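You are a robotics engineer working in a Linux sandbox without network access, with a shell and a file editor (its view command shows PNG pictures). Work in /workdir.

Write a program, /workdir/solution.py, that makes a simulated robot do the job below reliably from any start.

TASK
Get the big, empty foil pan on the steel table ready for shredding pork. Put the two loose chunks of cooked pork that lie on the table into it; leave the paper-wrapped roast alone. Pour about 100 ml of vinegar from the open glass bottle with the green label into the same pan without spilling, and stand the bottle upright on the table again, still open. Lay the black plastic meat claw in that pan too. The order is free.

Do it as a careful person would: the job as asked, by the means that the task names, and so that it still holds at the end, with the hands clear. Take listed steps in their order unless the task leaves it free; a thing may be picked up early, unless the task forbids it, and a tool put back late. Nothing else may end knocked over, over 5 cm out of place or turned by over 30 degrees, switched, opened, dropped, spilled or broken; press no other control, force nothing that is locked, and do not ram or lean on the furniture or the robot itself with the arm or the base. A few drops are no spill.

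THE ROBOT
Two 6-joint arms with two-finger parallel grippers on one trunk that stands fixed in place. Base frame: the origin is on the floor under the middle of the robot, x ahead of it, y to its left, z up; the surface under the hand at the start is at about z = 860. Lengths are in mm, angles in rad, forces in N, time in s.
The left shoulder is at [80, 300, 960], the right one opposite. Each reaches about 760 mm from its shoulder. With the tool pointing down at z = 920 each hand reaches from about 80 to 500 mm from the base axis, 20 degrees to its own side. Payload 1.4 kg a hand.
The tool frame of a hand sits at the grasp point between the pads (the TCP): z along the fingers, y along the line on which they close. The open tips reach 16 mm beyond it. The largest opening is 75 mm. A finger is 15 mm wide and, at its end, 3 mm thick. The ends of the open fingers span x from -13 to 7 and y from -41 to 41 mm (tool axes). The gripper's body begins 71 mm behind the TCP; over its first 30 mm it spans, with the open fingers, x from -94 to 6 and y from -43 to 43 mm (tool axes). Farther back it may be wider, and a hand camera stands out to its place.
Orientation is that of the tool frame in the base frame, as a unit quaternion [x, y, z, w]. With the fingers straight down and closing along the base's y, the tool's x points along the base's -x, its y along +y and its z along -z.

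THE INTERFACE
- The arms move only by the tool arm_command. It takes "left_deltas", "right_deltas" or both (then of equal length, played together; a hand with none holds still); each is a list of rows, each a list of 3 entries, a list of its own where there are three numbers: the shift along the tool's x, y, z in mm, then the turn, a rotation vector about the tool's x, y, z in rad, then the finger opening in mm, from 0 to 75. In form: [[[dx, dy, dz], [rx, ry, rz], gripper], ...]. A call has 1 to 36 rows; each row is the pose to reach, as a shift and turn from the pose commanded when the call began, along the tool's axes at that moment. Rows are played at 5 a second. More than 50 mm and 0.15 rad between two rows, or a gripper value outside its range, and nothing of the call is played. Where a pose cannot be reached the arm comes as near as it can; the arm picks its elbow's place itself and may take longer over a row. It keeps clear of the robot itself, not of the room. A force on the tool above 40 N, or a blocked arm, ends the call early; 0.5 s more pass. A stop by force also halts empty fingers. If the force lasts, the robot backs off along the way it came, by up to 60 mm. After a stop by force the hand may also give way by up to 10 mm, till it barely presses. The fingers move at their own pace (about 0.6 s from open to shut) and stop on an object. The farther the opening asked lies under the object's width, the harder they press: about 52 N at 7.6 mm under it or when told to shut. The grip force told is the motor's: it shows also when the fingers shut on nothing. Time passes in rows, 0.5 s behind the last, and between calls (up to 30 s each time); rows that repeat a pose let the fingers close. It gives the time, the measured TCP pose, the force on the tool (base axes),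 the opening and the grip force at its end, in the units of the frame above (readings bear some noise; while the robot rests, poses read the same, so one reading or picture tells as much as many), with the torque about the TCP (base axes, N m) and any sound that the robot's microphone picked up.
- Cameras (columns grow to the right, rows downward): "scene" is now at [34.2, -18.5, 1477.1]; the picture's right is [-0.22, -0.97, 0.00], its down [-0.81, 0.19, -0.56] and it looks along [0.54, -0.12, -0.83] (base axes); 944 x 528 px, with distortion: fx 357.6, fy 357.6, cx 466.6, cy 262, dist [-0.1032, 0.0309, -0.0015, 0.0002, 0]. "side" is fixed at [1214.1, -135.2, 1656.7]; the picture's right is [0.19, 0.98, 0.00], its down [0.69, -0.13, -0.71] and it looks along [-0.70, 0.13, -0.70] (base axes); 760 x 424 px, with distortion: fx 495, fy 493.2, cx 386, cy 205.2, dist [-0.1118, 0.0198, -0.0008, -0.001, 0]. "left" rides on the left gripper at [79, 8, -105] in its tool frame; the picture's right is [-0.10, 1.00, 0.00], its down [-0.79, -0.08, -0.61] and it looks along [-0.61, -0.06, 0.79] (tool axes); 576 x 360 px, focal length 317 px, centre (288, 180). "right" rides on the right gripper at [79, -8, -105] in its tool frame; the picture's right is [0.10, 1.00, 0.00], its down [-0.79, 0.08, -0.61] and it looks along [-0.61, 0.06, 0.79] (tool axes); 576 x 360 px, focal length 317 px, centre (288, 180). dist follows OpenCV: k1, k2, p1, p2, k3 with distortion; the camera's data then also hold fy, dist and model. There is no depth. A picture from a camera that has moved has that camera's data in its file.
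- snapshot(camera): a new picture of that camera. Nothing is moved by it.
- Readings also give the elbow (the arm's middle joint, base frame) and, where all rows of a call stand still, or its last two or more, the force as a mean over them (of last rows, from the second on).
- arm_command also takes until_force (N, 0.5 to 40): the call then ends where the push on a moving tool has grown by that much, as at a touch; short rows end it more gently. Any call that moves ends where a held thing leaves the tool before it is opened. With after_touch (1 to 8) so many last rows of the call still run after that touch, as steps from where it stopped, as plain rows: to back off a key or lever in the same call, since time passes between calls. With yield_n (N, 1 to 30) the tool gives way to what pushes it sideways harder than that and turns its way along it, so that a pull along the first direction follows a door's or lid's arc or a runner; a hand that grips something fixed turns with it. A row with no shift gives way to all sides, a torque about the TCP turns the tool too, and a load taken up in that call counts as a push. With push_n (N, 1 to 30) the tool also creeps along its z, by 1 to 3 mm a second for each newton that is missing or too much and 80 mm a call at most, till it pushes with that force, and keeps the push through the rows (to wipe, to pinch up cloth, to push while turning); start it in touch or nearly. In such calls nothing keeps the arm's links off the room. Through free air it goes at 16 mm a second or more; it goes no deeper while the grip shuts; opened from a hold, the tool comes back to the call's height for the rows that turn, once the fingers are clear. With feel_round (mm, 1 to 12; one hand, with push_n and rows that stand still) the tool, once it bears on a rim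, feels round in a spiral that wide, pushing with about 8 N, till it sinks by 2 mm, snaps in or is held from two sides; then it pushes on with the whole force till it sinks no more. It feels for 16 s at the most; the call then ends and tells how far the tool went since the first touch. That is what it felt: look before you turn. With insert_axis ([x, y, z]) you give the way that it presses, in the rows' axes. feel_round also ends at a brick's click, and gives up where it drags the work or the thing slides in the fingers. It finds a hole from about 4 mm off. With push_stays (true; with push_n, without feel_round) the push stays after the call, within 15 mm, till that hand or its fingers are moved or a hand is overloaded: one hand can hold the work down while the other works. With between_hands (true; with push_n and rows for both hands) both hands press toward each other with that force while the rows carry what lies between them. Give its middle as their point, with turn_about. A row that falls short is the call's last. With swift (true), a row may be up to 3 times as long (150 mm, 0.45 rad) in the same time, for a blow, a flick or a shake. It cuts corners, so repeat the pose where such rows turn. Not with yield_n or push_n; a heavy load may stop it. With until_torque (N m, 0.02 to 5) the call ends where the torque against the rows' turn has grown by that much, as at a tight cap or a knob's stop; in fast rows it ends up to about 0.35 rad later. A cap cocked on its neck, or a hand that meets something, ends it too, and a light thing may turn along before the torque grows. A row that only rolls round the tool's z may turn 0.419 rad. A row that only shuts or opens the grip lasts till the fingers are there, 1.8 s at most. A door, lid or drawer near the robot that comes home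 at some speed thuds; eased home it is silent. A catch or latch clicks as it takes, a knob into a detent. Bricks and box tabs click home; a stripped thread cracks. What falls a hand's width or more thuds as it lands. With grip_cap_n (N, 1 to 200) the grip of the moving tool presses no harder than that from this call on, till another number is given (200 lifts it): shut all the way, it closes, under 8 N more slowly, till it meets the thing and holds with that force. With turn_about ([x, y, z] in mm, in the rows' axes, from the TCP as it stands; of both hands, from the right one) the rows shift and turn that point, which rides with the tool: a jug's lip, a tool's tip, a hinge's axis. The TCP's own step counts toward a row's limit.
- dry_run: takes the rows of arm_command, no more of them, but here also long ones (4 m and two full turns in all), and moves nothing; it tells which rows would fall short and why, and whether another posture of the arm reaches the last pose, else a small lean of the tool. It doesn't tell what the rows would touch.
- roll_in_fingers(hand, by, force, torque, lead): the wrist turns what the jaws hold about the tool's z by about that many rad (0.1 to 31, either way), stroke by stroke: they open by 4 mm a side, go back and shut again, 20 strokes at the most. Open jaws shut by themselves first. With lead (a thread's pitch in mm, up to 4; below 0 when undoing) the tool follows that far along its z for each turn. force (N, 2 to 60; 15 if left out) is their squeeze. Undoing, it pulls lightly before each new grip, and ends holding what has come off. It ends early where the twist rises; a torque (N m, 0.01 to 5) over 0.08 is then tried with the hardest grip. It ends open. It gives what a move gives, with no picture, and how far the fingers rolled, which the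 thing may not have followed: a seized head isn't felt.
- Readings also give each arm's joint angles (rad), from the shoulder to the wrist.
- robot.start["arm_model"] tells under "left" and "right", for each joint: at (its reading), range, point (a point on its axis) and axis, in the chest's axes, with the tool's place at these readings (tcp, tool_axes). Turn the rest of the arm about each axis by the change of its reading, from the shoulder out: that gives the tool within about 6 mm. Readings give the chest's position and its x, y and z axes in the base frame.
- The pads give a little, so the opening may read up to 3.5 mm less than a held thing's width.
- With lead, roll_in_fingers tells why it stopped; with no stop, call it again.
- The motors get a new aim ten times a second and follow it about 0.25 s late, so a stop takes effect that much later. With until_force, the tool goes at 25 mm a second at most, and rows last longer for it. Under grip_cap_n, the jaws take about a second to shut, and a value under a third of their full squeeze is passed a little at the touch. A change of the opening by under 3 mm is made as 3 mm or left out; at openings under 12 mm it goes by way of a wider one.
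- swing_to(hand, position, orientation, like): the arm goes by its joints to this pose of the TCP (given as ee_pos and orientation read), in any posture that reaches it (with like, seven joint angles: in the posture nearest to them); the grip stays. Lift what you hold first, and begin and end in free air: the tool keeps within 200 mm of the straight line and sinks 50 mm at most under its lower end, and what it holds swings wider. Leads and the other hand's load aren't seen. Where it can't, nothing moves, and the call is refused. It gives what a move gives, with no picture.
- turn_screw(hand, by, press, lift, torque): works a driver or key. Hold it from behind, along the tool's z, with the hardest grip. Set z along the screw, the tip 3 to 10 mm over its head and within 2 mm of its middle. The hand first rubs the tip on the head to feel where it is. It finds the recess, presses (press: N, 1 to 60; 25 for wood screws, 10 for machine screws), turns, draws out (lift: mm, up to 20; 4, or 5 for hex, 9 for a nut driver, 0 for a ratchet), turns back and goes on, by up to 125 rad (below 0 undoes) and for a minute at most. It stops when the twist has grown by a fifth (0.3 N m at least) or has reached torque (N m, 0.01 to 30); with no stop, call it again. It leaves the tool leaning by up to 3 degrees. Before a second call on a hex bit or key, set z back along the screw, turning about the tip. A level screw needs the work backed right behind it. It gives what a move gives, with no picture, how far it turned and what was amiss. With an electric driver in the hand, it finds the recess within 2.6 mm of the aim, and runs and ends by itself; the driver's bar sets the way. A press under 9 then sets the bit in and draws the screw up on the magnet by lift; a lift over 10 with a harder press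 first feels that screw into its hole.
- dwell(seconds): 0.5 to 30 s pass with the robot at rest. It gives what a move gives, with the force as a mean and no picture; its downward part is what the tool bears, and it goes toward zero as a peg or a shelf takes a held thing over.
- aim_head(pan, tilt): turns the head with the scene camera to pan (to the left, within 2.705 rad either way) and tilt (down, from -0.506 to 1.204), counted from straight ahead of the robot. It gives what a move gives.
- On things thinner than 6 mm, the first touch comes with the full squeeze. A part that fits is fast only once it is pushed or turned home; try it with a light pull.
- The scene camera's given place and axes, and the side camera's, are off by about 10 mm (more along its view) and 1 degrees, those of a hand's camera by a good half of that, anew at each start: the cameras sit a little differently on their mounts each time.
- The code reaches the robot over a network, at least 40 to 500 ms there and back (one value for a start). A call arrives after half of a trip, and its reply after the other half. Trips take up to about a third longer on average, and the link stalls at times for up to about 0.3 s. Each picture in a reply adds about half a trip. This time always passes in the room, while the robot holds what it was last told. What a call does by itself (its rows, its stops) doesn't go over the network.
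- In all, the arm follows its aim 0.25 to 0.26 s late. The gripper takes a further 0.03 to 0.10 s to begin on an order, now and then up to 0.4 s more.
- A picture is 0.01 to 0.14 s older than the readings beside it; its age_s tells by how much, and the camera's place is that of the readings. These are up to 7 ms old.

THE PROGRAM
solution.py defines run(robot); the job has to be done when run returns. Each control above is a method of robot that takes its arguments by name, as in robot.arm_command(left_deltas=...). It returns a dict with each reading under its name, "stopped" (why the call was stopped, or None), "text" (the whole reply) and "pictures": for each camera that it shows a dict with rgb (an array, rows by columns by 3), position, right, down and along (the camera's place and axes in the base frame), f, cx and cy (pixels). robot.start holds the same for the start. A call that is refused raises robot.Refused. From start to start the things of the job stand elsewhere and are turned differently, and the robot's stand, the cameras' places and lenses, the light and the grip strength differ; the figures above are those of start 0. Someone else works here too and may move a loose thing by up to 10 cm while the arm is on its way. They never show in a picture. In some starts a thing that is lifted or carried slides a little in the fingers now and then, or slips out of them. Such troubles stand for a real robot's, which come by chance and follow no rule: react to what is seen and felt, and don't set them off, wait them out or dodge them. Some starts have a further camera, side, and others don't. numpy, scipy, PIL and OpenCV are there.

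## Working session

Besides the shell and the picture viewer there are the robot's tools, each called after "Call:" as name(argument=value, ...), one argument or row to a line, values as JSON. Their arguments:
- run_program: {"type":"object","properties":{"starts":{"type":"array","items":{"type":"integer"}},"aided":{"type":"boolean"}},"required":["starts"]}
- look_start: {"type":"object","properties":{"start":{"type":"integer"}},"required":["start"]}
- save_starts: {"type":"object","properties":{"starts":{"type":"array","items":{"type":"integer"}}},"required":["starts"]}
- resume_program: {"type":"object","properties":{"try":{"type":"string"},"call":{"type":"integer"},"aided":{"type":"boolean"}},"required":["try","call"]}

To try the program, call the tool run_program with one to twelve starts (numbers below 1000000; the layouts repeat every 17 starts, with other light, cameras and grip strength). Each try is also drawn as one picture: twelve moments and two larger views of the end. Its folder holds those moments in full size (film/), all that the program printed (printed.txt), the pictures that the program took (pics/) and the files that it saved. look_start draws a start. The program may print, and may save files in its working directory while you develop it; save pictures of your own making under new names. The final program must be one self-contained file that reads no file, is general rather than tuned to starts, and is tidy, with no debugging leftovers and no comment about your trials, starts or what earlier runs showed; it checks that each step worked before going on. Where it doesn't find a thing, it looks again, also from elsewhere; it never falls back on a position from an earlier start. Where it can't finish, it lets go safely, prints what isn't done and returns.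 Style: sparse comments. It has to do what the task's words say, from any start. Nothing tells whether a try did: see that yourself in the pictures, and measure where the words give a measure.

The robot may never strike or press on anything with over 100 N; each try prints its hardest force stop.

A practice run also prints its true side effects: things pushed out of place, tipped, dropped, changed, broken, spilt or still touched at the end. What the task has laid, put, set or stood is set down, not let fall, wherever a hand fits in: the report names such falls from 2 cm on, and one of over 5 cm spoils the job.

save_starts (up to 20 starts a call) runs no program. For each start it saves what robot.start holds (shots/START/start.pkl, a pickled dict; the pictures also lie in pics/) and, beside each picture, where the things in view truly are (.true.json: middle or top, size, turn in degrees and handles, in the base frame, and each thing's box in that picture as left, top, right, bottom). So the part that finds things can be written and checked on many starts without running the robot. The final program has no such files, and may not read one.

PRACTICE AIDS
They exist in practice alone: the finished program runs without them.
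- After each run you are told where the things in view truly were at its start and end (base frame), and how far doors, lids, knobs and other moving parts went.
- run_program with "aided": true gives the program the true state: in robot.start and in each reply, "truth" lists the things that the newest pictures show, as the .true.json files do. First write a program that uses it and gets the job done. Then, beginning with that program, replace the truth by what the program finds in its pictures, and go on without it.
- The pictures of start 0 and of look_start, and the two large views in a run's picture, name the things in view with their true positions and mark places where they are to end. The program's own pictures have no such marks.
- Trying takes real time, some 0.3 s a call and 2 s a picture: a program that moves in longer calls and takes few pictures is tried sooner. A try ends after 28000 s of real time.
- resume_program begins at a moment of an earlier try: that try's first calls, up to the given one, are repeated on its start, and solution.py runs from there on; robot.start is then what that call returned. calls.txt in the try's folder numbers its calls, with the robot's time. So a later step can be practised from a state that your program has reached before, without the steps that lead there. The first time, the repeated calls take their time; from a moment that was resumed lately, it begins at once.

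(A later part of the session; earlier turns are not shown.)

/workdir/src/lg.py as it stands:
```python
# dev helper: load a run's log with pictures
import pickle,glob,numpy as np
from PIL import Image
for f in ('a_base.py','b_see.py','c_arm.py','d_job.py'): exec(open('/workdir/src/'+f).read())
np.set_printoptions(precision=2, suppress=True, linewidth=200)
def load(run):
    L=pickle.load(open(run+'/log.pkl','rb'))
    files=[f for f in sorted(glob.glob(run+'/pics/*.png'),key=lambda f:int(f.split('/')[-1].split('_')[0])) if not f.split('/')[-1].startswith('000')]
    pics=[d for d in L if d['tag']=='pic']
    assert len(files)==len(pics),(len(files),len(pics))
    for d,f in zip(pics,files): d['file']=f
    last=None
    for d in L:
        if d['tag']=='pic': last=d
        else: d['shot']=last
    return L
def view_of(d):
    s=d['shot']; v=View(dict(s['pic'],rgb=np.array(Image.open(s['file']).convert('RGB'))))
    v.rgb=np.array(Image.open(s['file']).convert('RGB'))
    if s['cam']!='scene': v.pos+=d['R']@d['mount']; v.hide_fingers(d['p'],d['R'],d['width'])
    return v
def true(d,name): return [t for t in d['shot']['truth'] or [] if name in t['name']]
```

```bash
cd /workdir/src && wc -l *.py && cat d_job.py
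```

```text
   76 a_base.py
  287 b_see.py
  197 c_arm.py
  439 d_job.py
   22 lg.py
   14 t1.py
   19 t10.py
   11 t11.py
   16 t12.py
   15 t13.py
   20 t14.py
   15 t2.py
   28 t3.py
   10 t4.py
   12 t5.py
   10 t6.py
    8 t7.py
   22 t8.py
   13 t9.py
   30 test_hand.py
   15 test_head.py
    8 tr.py
   20 x1.py
    4 x2.py
   46 z_dev.py
 1357 total

# ---------------------------------------------------------------- planning

def local(thing, points):
    """Points in a thing's own frame: x, y and the height over the table."""
    return np.moveaxis((points - thing.at) @ spin(thing.yaw), -1, 0)


def distance(thing, points):
    """Roughly how far points are from a thing, or from the pan's walls. Heights are surer, so they count double."""
    x, y, z = local(thing, points)
    if thing.kind == 'pan':
        aside, top = np.abs(box(x, y, *PAN_HALF, 40) + PAN_SLOPE * ramp(z, PAN_HEIGHT, 0) + 5) - 5, PAN_HEIGHT
    elif thing.kind == 'pork':
        aside, top = box(x, y, PORK_HALF + 4, PORK_HALF), PORK_HEIGHT
    elif thing.kind == 'claw':
        aside, top = box(x - 50, y, 63, 62, 15), 28
    else:
        aside, top = np.hypot(x, y) - BOTTLE_RADIUS, BOTTLE_HEIGHT
    return np.maximum(aside, 2 * (z - top))


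def clearance(things, points):
    return np.min([distance(thing, points).min(-1) for thing in things] + [np.full(len(points), np.inf)], 0)


def depth_in(pan, points):
    """How far points lie inside the pan's floor, seen from above."""
    return -box(*local(pan, points)[:2], *PAN_HALF - PAN_SLOPE)


def hand_points(opening):
    """Points on the fingers, the body and the camera (tool frame)."""
    finger = np.r_[path([[3, 3, 16], [2, 7, -2], [4, 13, -25], [8, 22, -50]], 8),
                   path([[-11, 3, 16], [-38, 6, -25], [-55, 16, -50]], 6)] + [0, opening / 2, 0]
    half = np.r_[finger, path([[6, 43, -71], [-94, 43, -71], [-94, 0, -71]], 7), [[98, 25, -92]]]
    return np.r_[half, half * [1, -1, 1]]


def outline(thing):
    """Points round a thing's foot, from its grasp point."""
    back, front, half = (-32, 32, 30) if thing.kind == 'pork' else (-13, 113, 62)
    corners = [[back, half, 0], [front, half, 0], [front, -half, 0], [back, -half, 0], [back, half, 0]]
    return path(corners, 25) @ spin(thing.yaw).T


Grasp = namedtuple('Grasp', 'merit arm thing p R')
Grip = namedtuple('Grip', 'height look opening force least most')
GRIPS = {'pork': Grip(30., 52., 75., 12., 35., 70.), 'claw': Grip(16., 45., 44., 20., 12., 30.)}
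OVERLOOK, CARRY = 110., 135.


def floor_spots(pan, x, y):
    return pan.at + np.c_[x, y, 0 * x] @ spin(pan.yaw).T


def plan_grasp(arm, thing, others):
    """The best way to take a thing from above; its merit is -inf out of reach."""
    grip, pork = GRIPS[thing.kind], thing.kind == 'pork'
    side, lean, cant = combinations((0, 90, 180, 270) if pork else (90, 270), (12, 18, 25, 32), (0, -12, 12, -22, 22))
    z = np.c_[np.tan(np.radians(lean)), np.tan(np.radians(cant)), -np.ones(len(side))] @ spin(arm.heading(thing.at)).T
    y = spin(thing.yaw + side)[..., 1]
    y[:, 2] = np.sum(y * z, 1)
    y, z = unit(y), unit(z)
    p, R = np.tile(thing.at + grip.height * UP, (len(side), 1)), np.stack([np.cross(y, z), y, z], -1)
    hand = hand_points(grip.opening)
    room = clearance(others, p[:, None] + np.r_[hand, hand - [0, 0, 25]] @ R.mT)
    q, reached = arm.chain.solve(p - grip.look * z, R, .04)
    roll = np.abs(q[:, -1])
    merit = np.minimum(room, 16) - .3 * lean - .4 * np.abs(cant) - 14 * pork * (side % 180 > 0)
    merit -= roll + 30 * ramp(roll, 1.7, 2.05)
    merit[~(reached & arm.reaches(p, R))] = -np.inf
    return Grasp(merit.max(), arm, thing, p[0], R[merit.argmax()])


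def plan_release(grasp, pan, others, reserved=()):
    """The tool's pose to set a thing down well inside the pan, and the thing as it will lie there."""
    _, arm, thing, p, R = grasp
    x, y, swivel, lean = combinations(np.arange(-180, 181, 12.), np.arange(-84, 85, 12.), range(-90, 91, 30), (0, 7, 14, 21))
    spots = floor_spots(pan, x, y)
    swivel = swivel + arm.heading(spots) - arm.heading(p)
    turns = arm.outward(spots, lean) @ spin(swivel)
    foot = (outline(thing) - (p[2] - TABLE) * UP) @ turns.mT
    targets = spots - foot[..., 2].min(1)[:, None] * UP
    foot += targets[:, None]
    both = np.hstack([foot, targets[:, None] + hand_points(GRIPS[thing.kind].opening) @ (turns @ R).mT])
    room = np.min([depth_in(pan, foot).min(1) + 5, clearance([pan], both), 10 + 1.5 * clearance(others, both),
                   5 + clearance(reserved, foot * [1, 1, 0])], 0)
    far = np.linalg.norm(spots - arm.chain.points[0], axis=1)
    merit = np.minimum(room, 34) - .08 * far - .5 * (foot[..., 2].mean(1) - TABLE) - .02 * np.abs(swivel)
    order = np.argsort(-merit)
    order = order[room[order] > -10]
    for start in range(0, len(order), 200):
        batch = order[start:start + 200]
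        for i in batch[arm.reaches(targets[batch] + 25 * UP, turns[batch] @ R)]:
            note('place', thing.kind, room[i], swivel[i], lean[i], targets[i])
            return targets[i], turns[i] @ R, thing._replace(at=spots[i], yaw=thing.yaw + swivel[i])
    raise Setback('no free place in the pan is within reach')


def plan_ahead(grasps, pan, others):
    """Where to lay the first of these things, keeping the places nearest to the arm for the later ones."""
    reserved = []
    with suppress(Setback):
        for grasp in grasps[:0:-1]:
            reserved.append(plan_release(grasp, pan, others, reserved)[2])
        return plan_release(grasps[0], pan, others, reserved)
    return plan_release(grasps[0], pan, others)


def excess(sip):
    """The ml that must stand over the bottle's lip for a sip of so many ml to run out."""
    return sip / 2 + np.sqrt(sip ** 2 / 4 + 44 * sip)


def plan_pour(arm, R, pan, others):
    """Where over the pan to hold the bottle, and the tool's axes with the bottle upright."""
    x, y, heading = combinations(np.arange(-180, 181, 20.), np.arange(-80, 81, 20.), -arm.sign * np.arange(30, 121, 10))
    spots = floor_spots(pan, x, y)
    p = spots - 135 * spin(heading + arm.sign * 90)[..., 0]
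    axes = spin(heading - bearing(R[:, 2])) @ R
    askew = np.abs(heading - arm.heading(p - 165 * axes[..., 2]))
    merit = np.minimum(np.minimum(depth_in(pan, spots), depth_in(pan, p) + 50), 75) - np.abs(askew - 57)
    merit += .5 * np.minimum(clearance(others, spots[:, None]), 45)
    merit[~(arm.reaches(p + 280 * UP, axes) & arm.reaches(p + 175 * UP, axes @ spin(-arm.sign * 105)))] = -np.inf
    if merit.max() < 20:
        raise Setback('the pan is out of reach for pouring')
    note('pour at', merit.max(), spots[merit.argmax()], p[merit.argmax()], heading[merit.argmax()])
    return p[merit.argmax()], axes[merit.argmax()]


# ---------------------------------------------------------------- the job

WANTED = {'pan': 1, 'pork': 2, 'claw': 1, 'bottle': 1}
DOSE, ML_PER_MM, ML_PER_DEGREE = 100., 3., 28.
BOTTLE = Grip(103., 62., 75., 200., 55., 71.)
BOTTLE_LEAN, BOTTLE_MASS = 75., .63


class Job:
    def __init__(self, robot):
        self.robot = robot
        self.arms = [Arm(robot, side) for side in ('left', 'right')]
        self.things, self.laid = [], []
        self.poured = 0.
        self.depth = self.label = self.seat = 0.  # The bottle's place in the fingers; seat is the label's first.

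    def attempt(self, step, *args, tries=1):
        for _ in range(tries):
            try:
                step(*args)
                return True
            except (Setback, self.robot.Refused) as why:
                print('Setback:', why)
        return False

    def all(self, kind):
        return [thing for thing in self.things if thing.kind == kind]

    def one(self, kind):
        if not self.all(kind):
            raise Setback(f'the {kind} is nowhere to be seen')
        return self.all(kind)[0]

    def arm_for(self, thing):
        return min(self.arms, key=lambda arm: np.linalg.norm(thing.at - arm.chain.points[0]))

    def in_pan(self, thing):
        return depth_in(self.one('pan'), thing.at) > -25

    def head_view(self, pan=0., tilt=.85):
        self.robot.aim_head(pan=pan, tilt=tilt)
        return View(self.robot.snapshot(camera='scene')['pictures']['scene'])

    def views(self):
        """Viewpoints in turn, each with the part of the table that it shows well."""
        for pan, tilt in ((0, .85), (-.4, .95), (.4, .95)):
            yield self.head_view(pan, tilt), (570, 0), (250, 600)
        for arm in self.arms[::-1]:
            arm.route(arm.leaning(np.array([290., arm.sign * 270, TABLE + 290]), tool(-arm.sign * 15, 0)))
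            view = arm.look()
            arm.park()
            yield view, (520, arm.sign * 200), (200, 300)

    def credible(self, found):
        """The sure finds, best first. Less proof is needed where the hand has left such a thing."""
        def proof(thing):
            return thing.score + .12 * any(
                laid.kind == thing.kind and np.linalg.norm(laid.at - thing.at) < 65 for laid in self.laid)
        return sorted((thing for thing in found if proof(thing) > .3), key=proof, reverse=True)

    def survey(self, kinds=tuple(WANTED)):
        """Find these kinds of things anew, from further viewpoints while something is missing."""
        finders = {'pan': find_pan, 'pork': find_pork, 'claw': find_claw, 'bottle': find_bottle}
        found = {kind: [] if kind in kinds else self.all(kind) for kind in WANTED}
        for view, centre, reach in self.views():
            for kind in kinds:
                if len(found[kind]) < WANTED[kind]:
                    seen = self.credible(finders[kind](view, centre, reach))[:WANTED[kind]]
                    found[kind] = max(found[kind], seen, key=len)
            self.things = sum(found.values(), [])
            note('survey', self.things)
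            if all(len(found[kind]) == WANTED[kind] for kind in kinds):
                break

    def locate_pan(self):
        old = self.one('pan')
        found = find_pan(self.head_view(), old.at[:2], 130, old.yaw + np.arange(-24, 25, 3))
        note('pan', found)
        return found[0] if found and np.linalg.norm(found[0].at - old.at) > 20 else old

    def spot(self, arm, thing, reach):
        """Find a thing again in the hand's picture."""
        view = arm.look()
        if thing.kind == 'pork':
            found = [centre_pork(view, pork) for pork in find_pork(view, thing.at[:2], reach + 25, 1.25)]
        else:
            found = find_claw(view, thing.at[:2], reach + 15, 1.25, thing.yaw + np.arange(-16, 17, 2))
        note('spot', thing, found, arm=arm)
        seen = min(found, key=lambda f: np.linalg.norm(f.at - thing.at), default=None)
        if not seen or np.linalg.norm(seen.at - thing.at) > reach:
            raise Setback(f'the {thing.kind} is not where it was')
        return seen._replace(yaw=thing.yaw + wrap(seen.yaw - thing.yaw, 90 if thing.kind == 'pork' else 360))

    def pick(self, arm, thing, R):
        grip = GRIPS[thing.kind]
        arm.opening = grip.opening
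        sight = unit(UP * 1.5 - R[:, 2] + .5 * R[:, 0])
        for height, reach in ((OVERLOOK, 55), (grip.look, 22), (grip.look, 9)):
            back = sight / sight[2] if height == OVERLOOK else R[:, 2] / R[2, 2]
            arm.route(arm.leaning(thing.at + grip.height * UP + height * back, R))
            arm.arrive(4 if height == OVERLOOK else 2)
            seen = self.spot(arm, thing, reach)
            R, thing = spin(np.clip(seen.yaw - thing.yaw, -12, 12)) @ R, seen
        p = thing.at + grip.height * UP
        arm.route((p + 18 * R[:, 2] / R[2, 2], R), pace=.6)
        arm.arrive(2)
        arm.route((p, R), pace=.4)
        arm.settle(2.5, tries=1)
        note('down', arm=arm)
        arm.fingers(0, grip.force)
        note('shut', arm=arm, look=True)
        arm.check(grip)
        return thing

    def set_down(self, arm, p, R, grip):
        arm.route(arm.leaning(p + CARRY * UP, R), pace=.7)
        arm.check(grip)
        arm.route((p + 25 * UP, R), pace=.6)
        arm.settle(3, axes=(1, 1, .5), tries=2)
        arm.route((p + UP, R, .05), pace=.3)
        note('placed', arm=arm, look=True)
        arm.check(grip)
        arm.fingers(min(75, arm.width + 18), grip.force)
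        note('open', arm=arm, look=True)
        arm.route((*arm.leaning(p + 50 * R[:, 2] / R[2, 2], R), 0), pace=.5)

    def put_in_pan(self, grasps):
        _, arm, thing, _, R = grasps[0]
        grip = GRIPS[thing.kind]
        others = [other for other in self.things if other is not thing and other.kind != 'pan']
        others += [laid for laid in self.laid if not any(np.linalg.norm(laid.at - other.at) < 65 for other in others)]
        plan_release(grasps[0], self.one('pan'), others)
        note('pick', thing)
        thing = self.pick(arm, thing, R)
        held = grasps[0]._replace(thing=thing, p=arm.p, R=arm.goal[1])
        try:
            arm.route((*arm.leaning(held.p + CARRY * UP, held.R), .15), pace=.6)
            note('lifted', arm=arm, look=True)
            arm.check(grip)
            p, R, laid = plan_ahead([held] + grasps[1:], self.locate_pan(), others)
            note('release', 0, 0, 0, p)
            self.set_down(arm, p, R, grip)
        except Setback:
            if arm.holds(grip):
                arm.rise()
                self.set_down(arm, held.p, held.R, grip)
            raise
        self.laid.append(laid)

    def fill_pan(self):
        """The claw goes first where it is free to take, since it needs the most room."""
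        for _ in range(10):
            grasps = [plan_grasp(self.arm_for(thing), thing, [other for other in self.things if other is not thing])
                      for thing in self.all('claw') + self.all('pork') if not self.in_pan(thing)]
            note('plans', [(round(grasp.merit, 1), grasp.thing.kind) for grasp in grasps])
            grasps = sorted((grasp for grasp in grasps if np.isfinite(grasp.merit)),
                            key=lambda grasp: -grasp.merit - 15 * (grasp.thing.kind == 'claw'))
            if not grasps:
                return
            self.attempt(self.put_in_pan, grasps)
            self.attempt(grasps[0].arm.let_go, GRIPS[grasps[0].thing.kind], tries=2)
            self.attempt(grasps[0].arm.withdraw, tries=3)
            self.survey()

    def take_bottle(self, arm, bottle):
        """Grasp the bottle from the outer side, which keeps its lever on the soft wrist short."""
        heading = arm.heading(bottle.at) - arm.sign * 50
        ahead = spin(heading)[:, 0]
        foot, twist = bottle.at, np.eye(3)
        arm.opening = 75.
        arm.route((foot + 180 * UP - 190 * ahead, tool(heading, 45)))
        for back, rise, lean, reach in ((160, 50, 60, 40), (110, 15, 70, 20), (70, 0, BOTTLE_LEAN, 0),
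                                        (48, 0, BOTTLE_LEAN, 0), (26, 0, BOTTLE_LEAN, 0)):
            arm.route((foot + twist @ ((BOTTLE.height + rise) * UP - back * ahead), twist @ tool(heading, lean)),
                      pace=1 if rise else .5)
            arm.arrive(3 if rise else 1.5)
            seen, axis, fit = fit_bottle(arm.look(), foot, reach)
            note('bottle', seen, axis, fit, arm=arm)
            if fit < .5 or np.linalg.norm((seen - foot)[:2]) > reach + 25:
                raise Setback('the bottle is not where it was')
            foot, twist = seen, rot(ahead * (np.cross(UP, axis) @ ahead))
        p, R = foot + twist @ (BOTTLE.height * UP - 5 * ahead), twist @ tool(heading, BOTTLE_LEAN)
        arm.route((p, R), pace=.4)
        arm.settle(1.5, tries=1)
        arm.fingers(0, BOTTLE.force)
        note('bottle shut', arm=arm, look=True)
        arm.check(BOTTLE)

    def leave_bottle(self, arm):
        arm.fingers(75)
        note('let go', arm=arm, look=True)
        p, R = arm.goal
        back = unit(R[:, 2] * [1, 1, 0])
        arm.route((p - 70 * back, R, 0), pace=.4)
        arm.route((p - 150 * back + 70 * UP, tool(bearing(back), 50)))

    def level(self, arm):
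        """The ml in the upright bottle, from the vinegar's height against the label, or nan."""
        self.depth, label, surface = gauge(arm.look(), arm.p, arm.R, self.depth)
        if np.isfinite(label):
            self.label = label
        return ML_PER_MM * (surface - self.label + LABEL_TOP)

    def weight(self, arm):
        """The grams in the hand, from its sag. Coming to rest from above and from below cancels the friction."""
        (p, R), load, heights = arm.goal, arm.load, []
        for extra in (.5, -.5) * 4:
            arm.route((p, R, load + extra), (p, R, load), pace=.7, rest=2)
            heights.append(arm.p[2])
        return 1000 * (load + (p[2] - np.mean(heights)) / arm.softness())

    def check_seat(self, arm):
        arm.check(BOTTLE)
        if self.depth < -18 or abs(self.label - self.seat) > 15:
            raise Setback('the bottle has slid in the fingers')

    def tip(self, arm, p, R, roll):
        arm.route((p + 180 * UP, R @ spin(-arm.sign * (roll - 8))))
        arm.route((p + 175 * UP, R @ spin(-arm.sign * roll)), pace=.3, rest=12)
        note('tilted', roll, arm=arm, look=True)

    def pour(self, arm, p, R):
        """Pour in sips, a little steeper each time, and measure with the bottle upright in between."""
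        upright = p + 220 * UP, R
        arm.route(upright, pace=.5, rest=3)
        measure, amount = self.level, self.level(arm)
        roll = 84 - (amount - 300) / ML_PER_DEGREE
        if np.isnan(amount):
            measure, amount, roll = self.weight, self.weight(arm), 80.
        full = amount + self.poured
        note('full', full, arm=arm)
        for _ in range(20):
            self.check_seat(arm)
            self.attempt(self.tip, arm, p, R, roll)
            arm.route(upright, rest=3)
            arm.check(BOTTLE)
            sip = full - measure(arm) - self.poured
            if np.isnan(sip):
                raise Setback('the level of the vinegar is out of sight')
            self.poured += sip
            arm.load -= sip / 1000
            note('sip', roll, sip, self.poured, arm=arm)
            if self.poured > DOSE - 6:
                return
            sip = max(sip, 0)
            roll += min(3, (excess(.8 * (DOSE - self.poured)) - excess(sip) + sip) / ML_PER_DEGREE)

    def lift_and_pour(self, arm, p, R):
        for height in (35, 135):
            arm.route((arm.goal[0], R, BOTTLE_MASS - self.poured / 1000), (p + height * UP, R), pace=.5)
            self.level(arm)
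            note('bottle lifted', arm=arm)
            self.check_seat(arm)
        self.pour(arm, *plan_pour(arm, R, self.locate_pan(), self.all('pork') + self.all('claw')))

    def stand_bottle(self, arm, p, R):
        """Set the bottle down where it was taken, allowing for how far it has slid since."""
        if np.linalg.norm((arm.p - p)[:2]) > 30:
            upright = spin(bearing(arm.R[:, 2]) - bearing(R[:, 2])) @ R
            arm.route((np.r_[arm.goal[0][:2], p[2] + 135], upright), (p + 135 * UP, R), pace=.5)
        self.level(arm)
        p = p + (self.seat - self.label) * UP
        arm.route((p + 25 * UP, R), pace=.5)
        arm.settle(3)
        note('above stand', arm=arm, look=True)
        arm.route((p, R), pace=.2)
        arm.route((p, R, 0), pace=.4)
        arm.settle(2, axes=(1, 1, 0))
        note('stood', arm=arm, look=True)

    def add_vinegar(self):
        for _ in range(5):
            bottle = self.one('bottle')
            arm = self.arm_for(bottle)
            if self.attempt(self.take_bottle, arm, bottle):
                p, R = arm.p, arm.R
                self.depth, self.label = 0., LABEL_TOP - BOTTLE.height
                self.level(arm)
                self.seat, arm.trim[:] = self.label, 0
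                self.attempt(self.lift_and_pour, arm, p, R)
                if arm.holds(BOTTLE):
                    self.attempt(self.stand_bottle, arm, p, R, tries=2)
            self.attempt(self.leave_bottle, arm, tries=2)
            self.attempt(arm.withdraw, tries=3)
            self.survey(('pan', 'bottle'))
            if self.poured > DOSE - 15:
                return

    def prepare(self):
        for arm in self.arms:
            arm.withdraw()
            arm.calibrate()
        self.survey()

    def undone(self):
        laid = [thing.kind for thing in self.things if self.all('pan') and self.in_pan(thing)]
        steps = {'both chunks of pork in the pan': laid.count('pork') == 2, 'the claw in the pan': 'claw' in laid,
                 f'100 ml of vinegar in the pan ({self.poured:.0f} ml poured)': abs(self.poured - DOSE) < 20,
                 'the bottle upright on the table': self.all('bottle')}
        return [step for step, done in steps.items() if not done]


def run(robot):
    job = Job(robot)
    job.attempt(job.prepare, tries=2)
    job.attempt(job.fill_pan)
    job.attempt(job.add_vinegar)
    print('Not done: ' + '; '.join(job.undone()) if job.undone() else f'Done, with {job.poured:.0f} ml of vinegar.')
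```

```bash
cd /workdir/src && cat a_base.py c_arm.py; cat t3.py; cat build.sh
```

```text
"""Put the pork chunks and the meat claw into the foil pan, and pour 100 ml of vinegar into it."""
from collections import namedtuple
from contextlib import suppress

import cv2
import numpy as np
from scipy.spatial.transform import Rotation

TABLE = 860.
PAN_HALF, PAN_HEIGHT, PAN_SLOPE = np.array([265., 165.]), 80., 45.
PORK_HALF, PORK_HEIGHT = 28., 52.
CLAW_BAR = 12.
BOTTLE_RADIUS, BOTTLE_HEIGHT, BOTTLE_RING, LABEL_TOP = 33., 233., 219., 125.
UP = np.array([0., 0., 1.])

Thing = namedtuple('Thing', 'kind at yaw score')


def unit(v):
    return np.asarray(v, float) / np.linalg.norm(v, axis=-1, keepdims=True)


def rot(v):
    return Rotation.from_rotvec(np.asarray(v, float)).as_matrix()


def rotvec(R):
    return Rotation.from_matrix(R).as_rotvec()


def spin(degrees):
    return rot(np.multiply.outer(np.radians(degrees), UP))


def bearing(v):
    return np.degrees(np.arctan2(v[..., 1], v[..., 0]))


def wrap(angle, period=360.):
    return (angle + period / 2) % period - period / 2


def tool(heading, lean, roll=0.):
    """Fingers leaning from straight down toward a heading, then rolled about themselves (degrees)."""
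    return spin(heading) @ rot(np.multiply.outer(np.radians(lean), [0, -1, 0])) @ np.diag([-1., 1, -1]) @ spin(roll)


def combinations(*choices):
    return [k.ravel() for k in np.meshgrid(*choices)]


def path(corners, n):
    c = np.array(corners, float)
    d = np.r_[0, np.cumsum(np.linalg.norm(np.diff(c, axis=0), axis=1))]
    return np.stack([np.interp(np.linspace(0, d[-1], n), d, k) for k in c.T], -1)


def box(x, y, half_x, half_y, corner=0.):
    """Signed distance from a rounded rectangle."""
    dx, dy = np.abs(x) - half_x + corner, np.abs(y) - half_y + corner
    return np.hypot(np.maximum(dx, 0), np.maximum(dy, 0)) + np.minimum(np.maximum(dx, dy), 0) - corner


def climb(score, x, spread, rounds=10, n=300):
    """Maximise a vectorised score by the cross-entropy method."""
    rng = np.random.default_rng(0)
    best = x = np.array(x, float)
    spread = np.array(spread, float)
    for _ in range(rounds):
        X = x + spread * rng.standard_normal((n, len(x)))
        X[0] = best
        s = score(X)
        elite = X[np.argsort(-s)[:n // 10]]
        best, x, spread = elite[0], elite.mean(0), .3 * spread + .7 * elite.std(0)
    return best, s.max()


# ---------------------------------------------------------------- moving

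STIFFNESS = np.array([80., 80, 80, 10, 10, 10])  # N m / rad, from the shoulder out
TRIM = np.array([20., 20, 20, .1, .1, .1])


class Setback(Exception):
    """A step did not go as planned."""


class Chain:
    """The kinematics of one arm in the base frame."""

    def __init__(self, start, side):
        model = start['arm_model'][side]
        self.used = [i for i, axis in enumerate(model['axis']) if np.linalg.norm(axis) > .5]
        origin, chest = np.array(start['chest position']), np.array(start['chest axes']).T
        self.rest = np.array(model['at'])[self.used]
        self.range = np.array(model['range'])[self.used]
        self.points = np.array(model['point'])[self.used] @ chest.T + origin
        self.axes = np.array([unit(model['axis'][i]) for i in self.used]) @ chest.T
        self.tcp = chest @ model['tcp'] + origin
        self.tool = Rotation.from_matrix(chest @ np.array(model['tool_axes']).T).as_matrix()

    def pose(self, q):
        """The TCP, its axes and its Jacobian, for each row of joint angles."""
        R, t, points, axes = np.tile(np.eye(3), (len(q), 1, 1)), np.zeros((len(q), 3)), [], []
        for axis, point, angle in zip(self.axes, self.points, (q - self.rest).T):
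            points.append(R @ point + t)
            axes.append(R @ axis)
            R = R @ rot(np.outer(angle, axis))
            t = points[-1] - R @ point
        p = R @ self.tcp + t
        return p, R @ self.tool, np.dstack([np.cross(axes, p - points), axes]).transpose(1, 2, 0)

    def solve(self, p, R, margin=0.):
        """Joint angles for rows of poses, and which of the poses they reach. Out of reach, the place comes first."""
        q, scale = np.tile(self.rest, (len(p), 1)), np.array([100, 100, 100, 1, 1, 1.])
        low, high = (self.range + [margin, -margin]).T
        for _ in range(25):
            at, axes, J = self.pose(q)
            error, J = np.c_[p - at, rotvec(R @ axes.mT)] / scale, J / scale[:, None]
            if np.abs(error).max() < 1e-4:
                break
            for _ in range(2):
                step = np.linalg.solve(J.mT @ J + 1e-3 * np.eye(6), J.mT @ error[..., None])[..., 0]
                J = J * ~((q <= low) & (step < 0) | (q >= high) & (step > 0))[:, None]
            q = np.clip(q + step / np.maximum(1, 2 * np.abs(step).max(1, keepdims=True)), low, high)
        return q, np.abs(error).max(1) < 2e-3


class Arm:
    """Moves a soft arm: the sag under a load is fed forward, and what is left over is trimmed out."""

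    def __init__(self, robot, side):
        self.robot, self.side, self.sign = robot, side, 1 if side == 'left' else -1
        self.chain = Chain(robot.start, side)
        self.read(robot.start)
        self.goal = self.sent = self.p, self.R
        self.trim, self.mount = np.zeros(6), np.zeros(3)
        self.load, self.opening = 0., 75.

    def read(self, reply):
        self.p = np.array(reply[self.side + '_ee_pos'], float)
        self.R = Rotation.from_quat(reply[self.side + '_orientation']).as_matrix()
        self.q = np.array(reply[self.side + '_joint angles'])[self.chain.used]
        self.width = reply[self.side + '_gripper_width']

    def heading(self, p):
        return bearing(p - self.chain.points[0])

    def reaches(self, p, R):
        return self.chain.solve(p, R, .04)[1]

    def outward(self, p, degrees):
        """Turns that lean the fingers away from the shoulder."""
        return rot(-np.radians(degrees)[:, None] * spin(self.heading(p))[..., 1])

    def leaning(self, p, R):
        """The pose with the least further lean outward that the arm reaches."""
        axes = self.outward(p, np.arange(0, 44, 4)) @ R
        return p, axes[self.reaches(np.tile(p, (len(axes), 1)), axes).argmax()]

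    def softness(self):
        """The sag of the TCP in mm per kg."""
        return 9.81e-3 * np.sum(self.chain.pose(self.q[None])[2][0, 2] ** 2 / STIFFNESS)

    def aim(self, p, R, load):
        """What to command, within the joints' ranges, so that the loaded tool comes to these poses."""
        q = self.chain.solve(p + self.trim[:3], rot(self.trim[3:]) @ R, .02)[0]
        q += 9.81e-3 * load[:, None] * self.chain.pose(q)[2][:, 2] / STIFFNESS
        return list(zip(*self.chain.pose(np.clip(q, *(self.chain.range + [.02, -.02]).T))[:2]))

    def way(self, p, R, change, pace):
        """Poses on the straight way to p, R, easing out and in, and their shares of that way."""
        def shares(angle):
            n = int(max(np.linalg.norm(p - p0) / 30, angle / .1, change / .25) / pace) + 1
            return (1 - np.cos(np.pi * np.arange(1, n + 1)[:, None] / n)) / 2

        p0, R0 = self.goal
        turn = rotvec(R0.T @ R)
        k = shares(np.linalg.norm(turn))
        axes = R0 @ rot(k * turn)
        if not self.chain.solve(p0 + k * (p - p0), axes)[1].all():
            # The shortest turn passes a joint's stop: turn as the joints would.
            first, last = self.chain.solve(np.array([p0, p]), np.array([R0, R]))[0]
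            k = shares(np.abs(last - first).max())
            axes = self.chain.pose(first + k * (last - first))[1]
        return p0 + k * (p - p0), axes, k[:, 0]

    def send(self, poses, **options):
        rows, (p0, R0) = [], self.sent
        for p, R in poses:
            turn = rotvec(R0.T @ R)
            n = int(max(np.linalg.norm(p - p0) / 48, np.linalg.norm(turn) / .145)) + 1
            rows += [(p0 + (p - p0) * k / n, R0 @ rot(turn * k / n)) for k in range(1, n + 1)]
            p0, R0 = p, R
        for part in np.array_split(np.arange(len(rows)), (len(rows) + 35) // 36):
            p0, R0 = self.sent
            deltas = [[(R0.T @ (rows[i][0] - p0)).tolist(), rotvec(R0.T @ rows[i][1]).tolist(), self.opening]
                      for i in part]
            reply = self.robot.arm_command(**{self.side + '_deltas': deltas}, **options)
            self.read(reply)
            self.sent = rows[part[-1]]
            if reply['stopped'] or 'out of reach' in reply['text']:
                self.goal = self.sent = self.p, self.R
                self.trim[:] = 0
                raise Setback(reply['stopped'] or 'out of reach')

    def route(self, *stops, pace=1., rest=0):
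        """Go through stops of (position, axes) or (position, axes, load in kg), easing into each."""
        poses = []
        for p, R, *load in stops:
            load = load[0] if load else self.load
            points, axes, share = self.way(p, R, abs(load - self.load), pace)
            poses += self.aim(points, axes, self.load + share * (load - self.load))
            self.goal, self.load = (p, R), load
        self.send(poses + poses[-1:] * rest)

    def settle(self, tolerance=2., axes=(1, 1, 1), tries=3):
        for _ in range(tries):
            error = np.r_[(self.goal[0] - self.p) * axes, rotvec(self.goal[1] @ self.R.T)]
            if np.linalg.norm(error[:3]) < tolerance and np.linalg.norm(error[3:]) < tolerance / 100:
                return
            self.trim = np.clip(self.trim + error, -TRIM, TRIM)
            self.route(self.goal)

    def arrive(self, tolerance):
        self.settle(tolerance)
        if np.linalg.norm(self.goal[0] - self.p) > 10:
            raise Setback('the hand does not get where it should')

    def fingers(self, opening, force=200.):
        self.opening = float(opening)
        self.send([self.sent] * 5, grip_cap_n=force)

    def holds(self, grip):
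        return self.opening == 0 and grip.least < self.width < grip.most

    def check(self, grip):
        if not self.holds(grip):
            raise Setback('the fingers hold nothing')

    def look(self):
        view = View(self.robot.snapshot(camera=self.side)['pictures'][self.side])
        view.pos += self.R @ self.mount
        view.hide_fingers(self.p, self.R, self.width)
        return view

    def rise(self):
        p, R = self.goal
        self.route(self.leaning(np.r_[p[:2], max(p[2], TABLE + 150)], R))

    def park(self):
        """Go beside the trunk, out of the head's view."""
        self.trim[:], self.load = 0, 0.
        self.route((np.array([200., self.sign * 500, TABLE + 160]), tool(self.sign * 55, 15)))

    def withdraw(self):
        self.rise()
        self.park()

    def let_go(self, grip):
        """Lower what is still held to the height it was taken at, and open."""
        p, R = self.goal
        if self.holds(grip) and p[2] > TABLE + grip.height:
            with suppress(Setback):
                self.route((np.r_[p[:2], TABLE + grip.height], R, 0), pace=.3)
        if self.opening == 0:
            self.fingers(grip.opening)

    def calibrate(self):
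        first = View(self.robot.start['pictures'][self.side])
        view = self.look()
        self.mount = camera_shift(view, (view.grey + first.grey) / 2, self.p, self.R)

exec(open('lg.py').read())
import time,sys
S=pickle.load(open('../shots/0/start.pkl','rb'))
N=[]
def note(*a,**k): N.append(a)
class Rb: start=S
J=Job(Rb); L,Ra=J.arms; rng=np.random.default_rng(int(sys.argv[1]))
for dy,noise,move in [(d,0,0) for d in (0,100,-100)]+[(d,1,0) for d in (0,100,100,100,-100)]+[(d,1,1) for d in (0,0,100,100,100,-100,-100)]:
  e=noise*rng.uniform(-25,25,2); t=time.time()
  T=lambda k,x,y,a,d=dy:Thing(k,np.array([x+e[0],y+d+e[1],860.]),a+noise*rng.uniform(-6,6),1)
  J.things=[T('pan',630,-10,0),T('pork',436,-260,0),T('pork',432,-380,0),T('claw',585,-273,8),T('bottle',550,280,0)]
  s=''
  while move:
    i=rng.integers(0,4); m=J.things[i]._replace(at=J.things[i].at+spin(rng.uniform(0,360))[:,0]*rng.uniform(60,100),yaw=J.things[i].yaw+rng.uniform(-25,25)*(i>0))
    th=J.things[:i]+[m]+J.things[i+1:]
    if all(clearance([o for o in th if o is not k],(k.at+outline(k)+[0,0,50 if k.kind=='pork' else 20])[None])[0]>5 and depth_in(th[0],k.at)<-50 for k in th[1:4]): s='%s%s '%(m.kind,(m.at-J.things[i].at)[:2].round()); J.things=th; break
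  for _ in range(3):
    gs=[plan_grasp(Ra,th,[o for o in J.things if o is not th]) for th in J.all('claw')+J.all('pork') if not J.in_pan(th)]
    gs=sorted((g for g in gs if np.isfinite(g.merit)),key=lambda g:-g.merit-15*(g.thing.kind=='claw'))
    if not gs: s+='UNREACHABLE'; break
    g=gs[0]
    try: p,R,laid=plan_ahead(gs,J.things[0],[o for o in J.things[1:] if o is not g.thing])
    except Setback: s+='NOPLACE'; break
    J.things=[laid if o is g.thing else o for o in J.things]
    s+='| %s m%.0f l%.0f r%.0f room%.0f sw%.0f+%d %s'%(g.thing.kind,g.merit,np.degrees(np.arccos(-g.R[2,2])),np.degrees(Ra.chain.solve(g.p[None],g.R[None])[0][0,-1]),*N[-1][2:5],np.array(local(J.things[0],p)[:2]).round().astype(int))
  try: plan_pour(L,tool(-50,75),J.things[0],J.things[1:4]); s+=' pour%.0f %s'%(N[-1][1],np.array(local(J.things[0],N[-1][2])[:2]).round().astype(int))
  except Setback: s+=' NOPOUR'
  print(dy,e.round().astype(int),s,'%.1fs'%(time.time()-t))
#!/bin/bash
# build.sh dev [pics 0/1] [extra.py] | build.sh final
cd /workdir/src
if [ "$1" = final ]; then cat a_base.py b_see.py c_arm.py d_job.py | grep -v '^ *note(' > ../solution.py
else (cat a_base.py b_see.py c_arm.py d_job.py $3 z_dev.py; echo "_PICS = ${2:-1}") > ../solution.py; fi
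python -m py_compile ../solution.py
```

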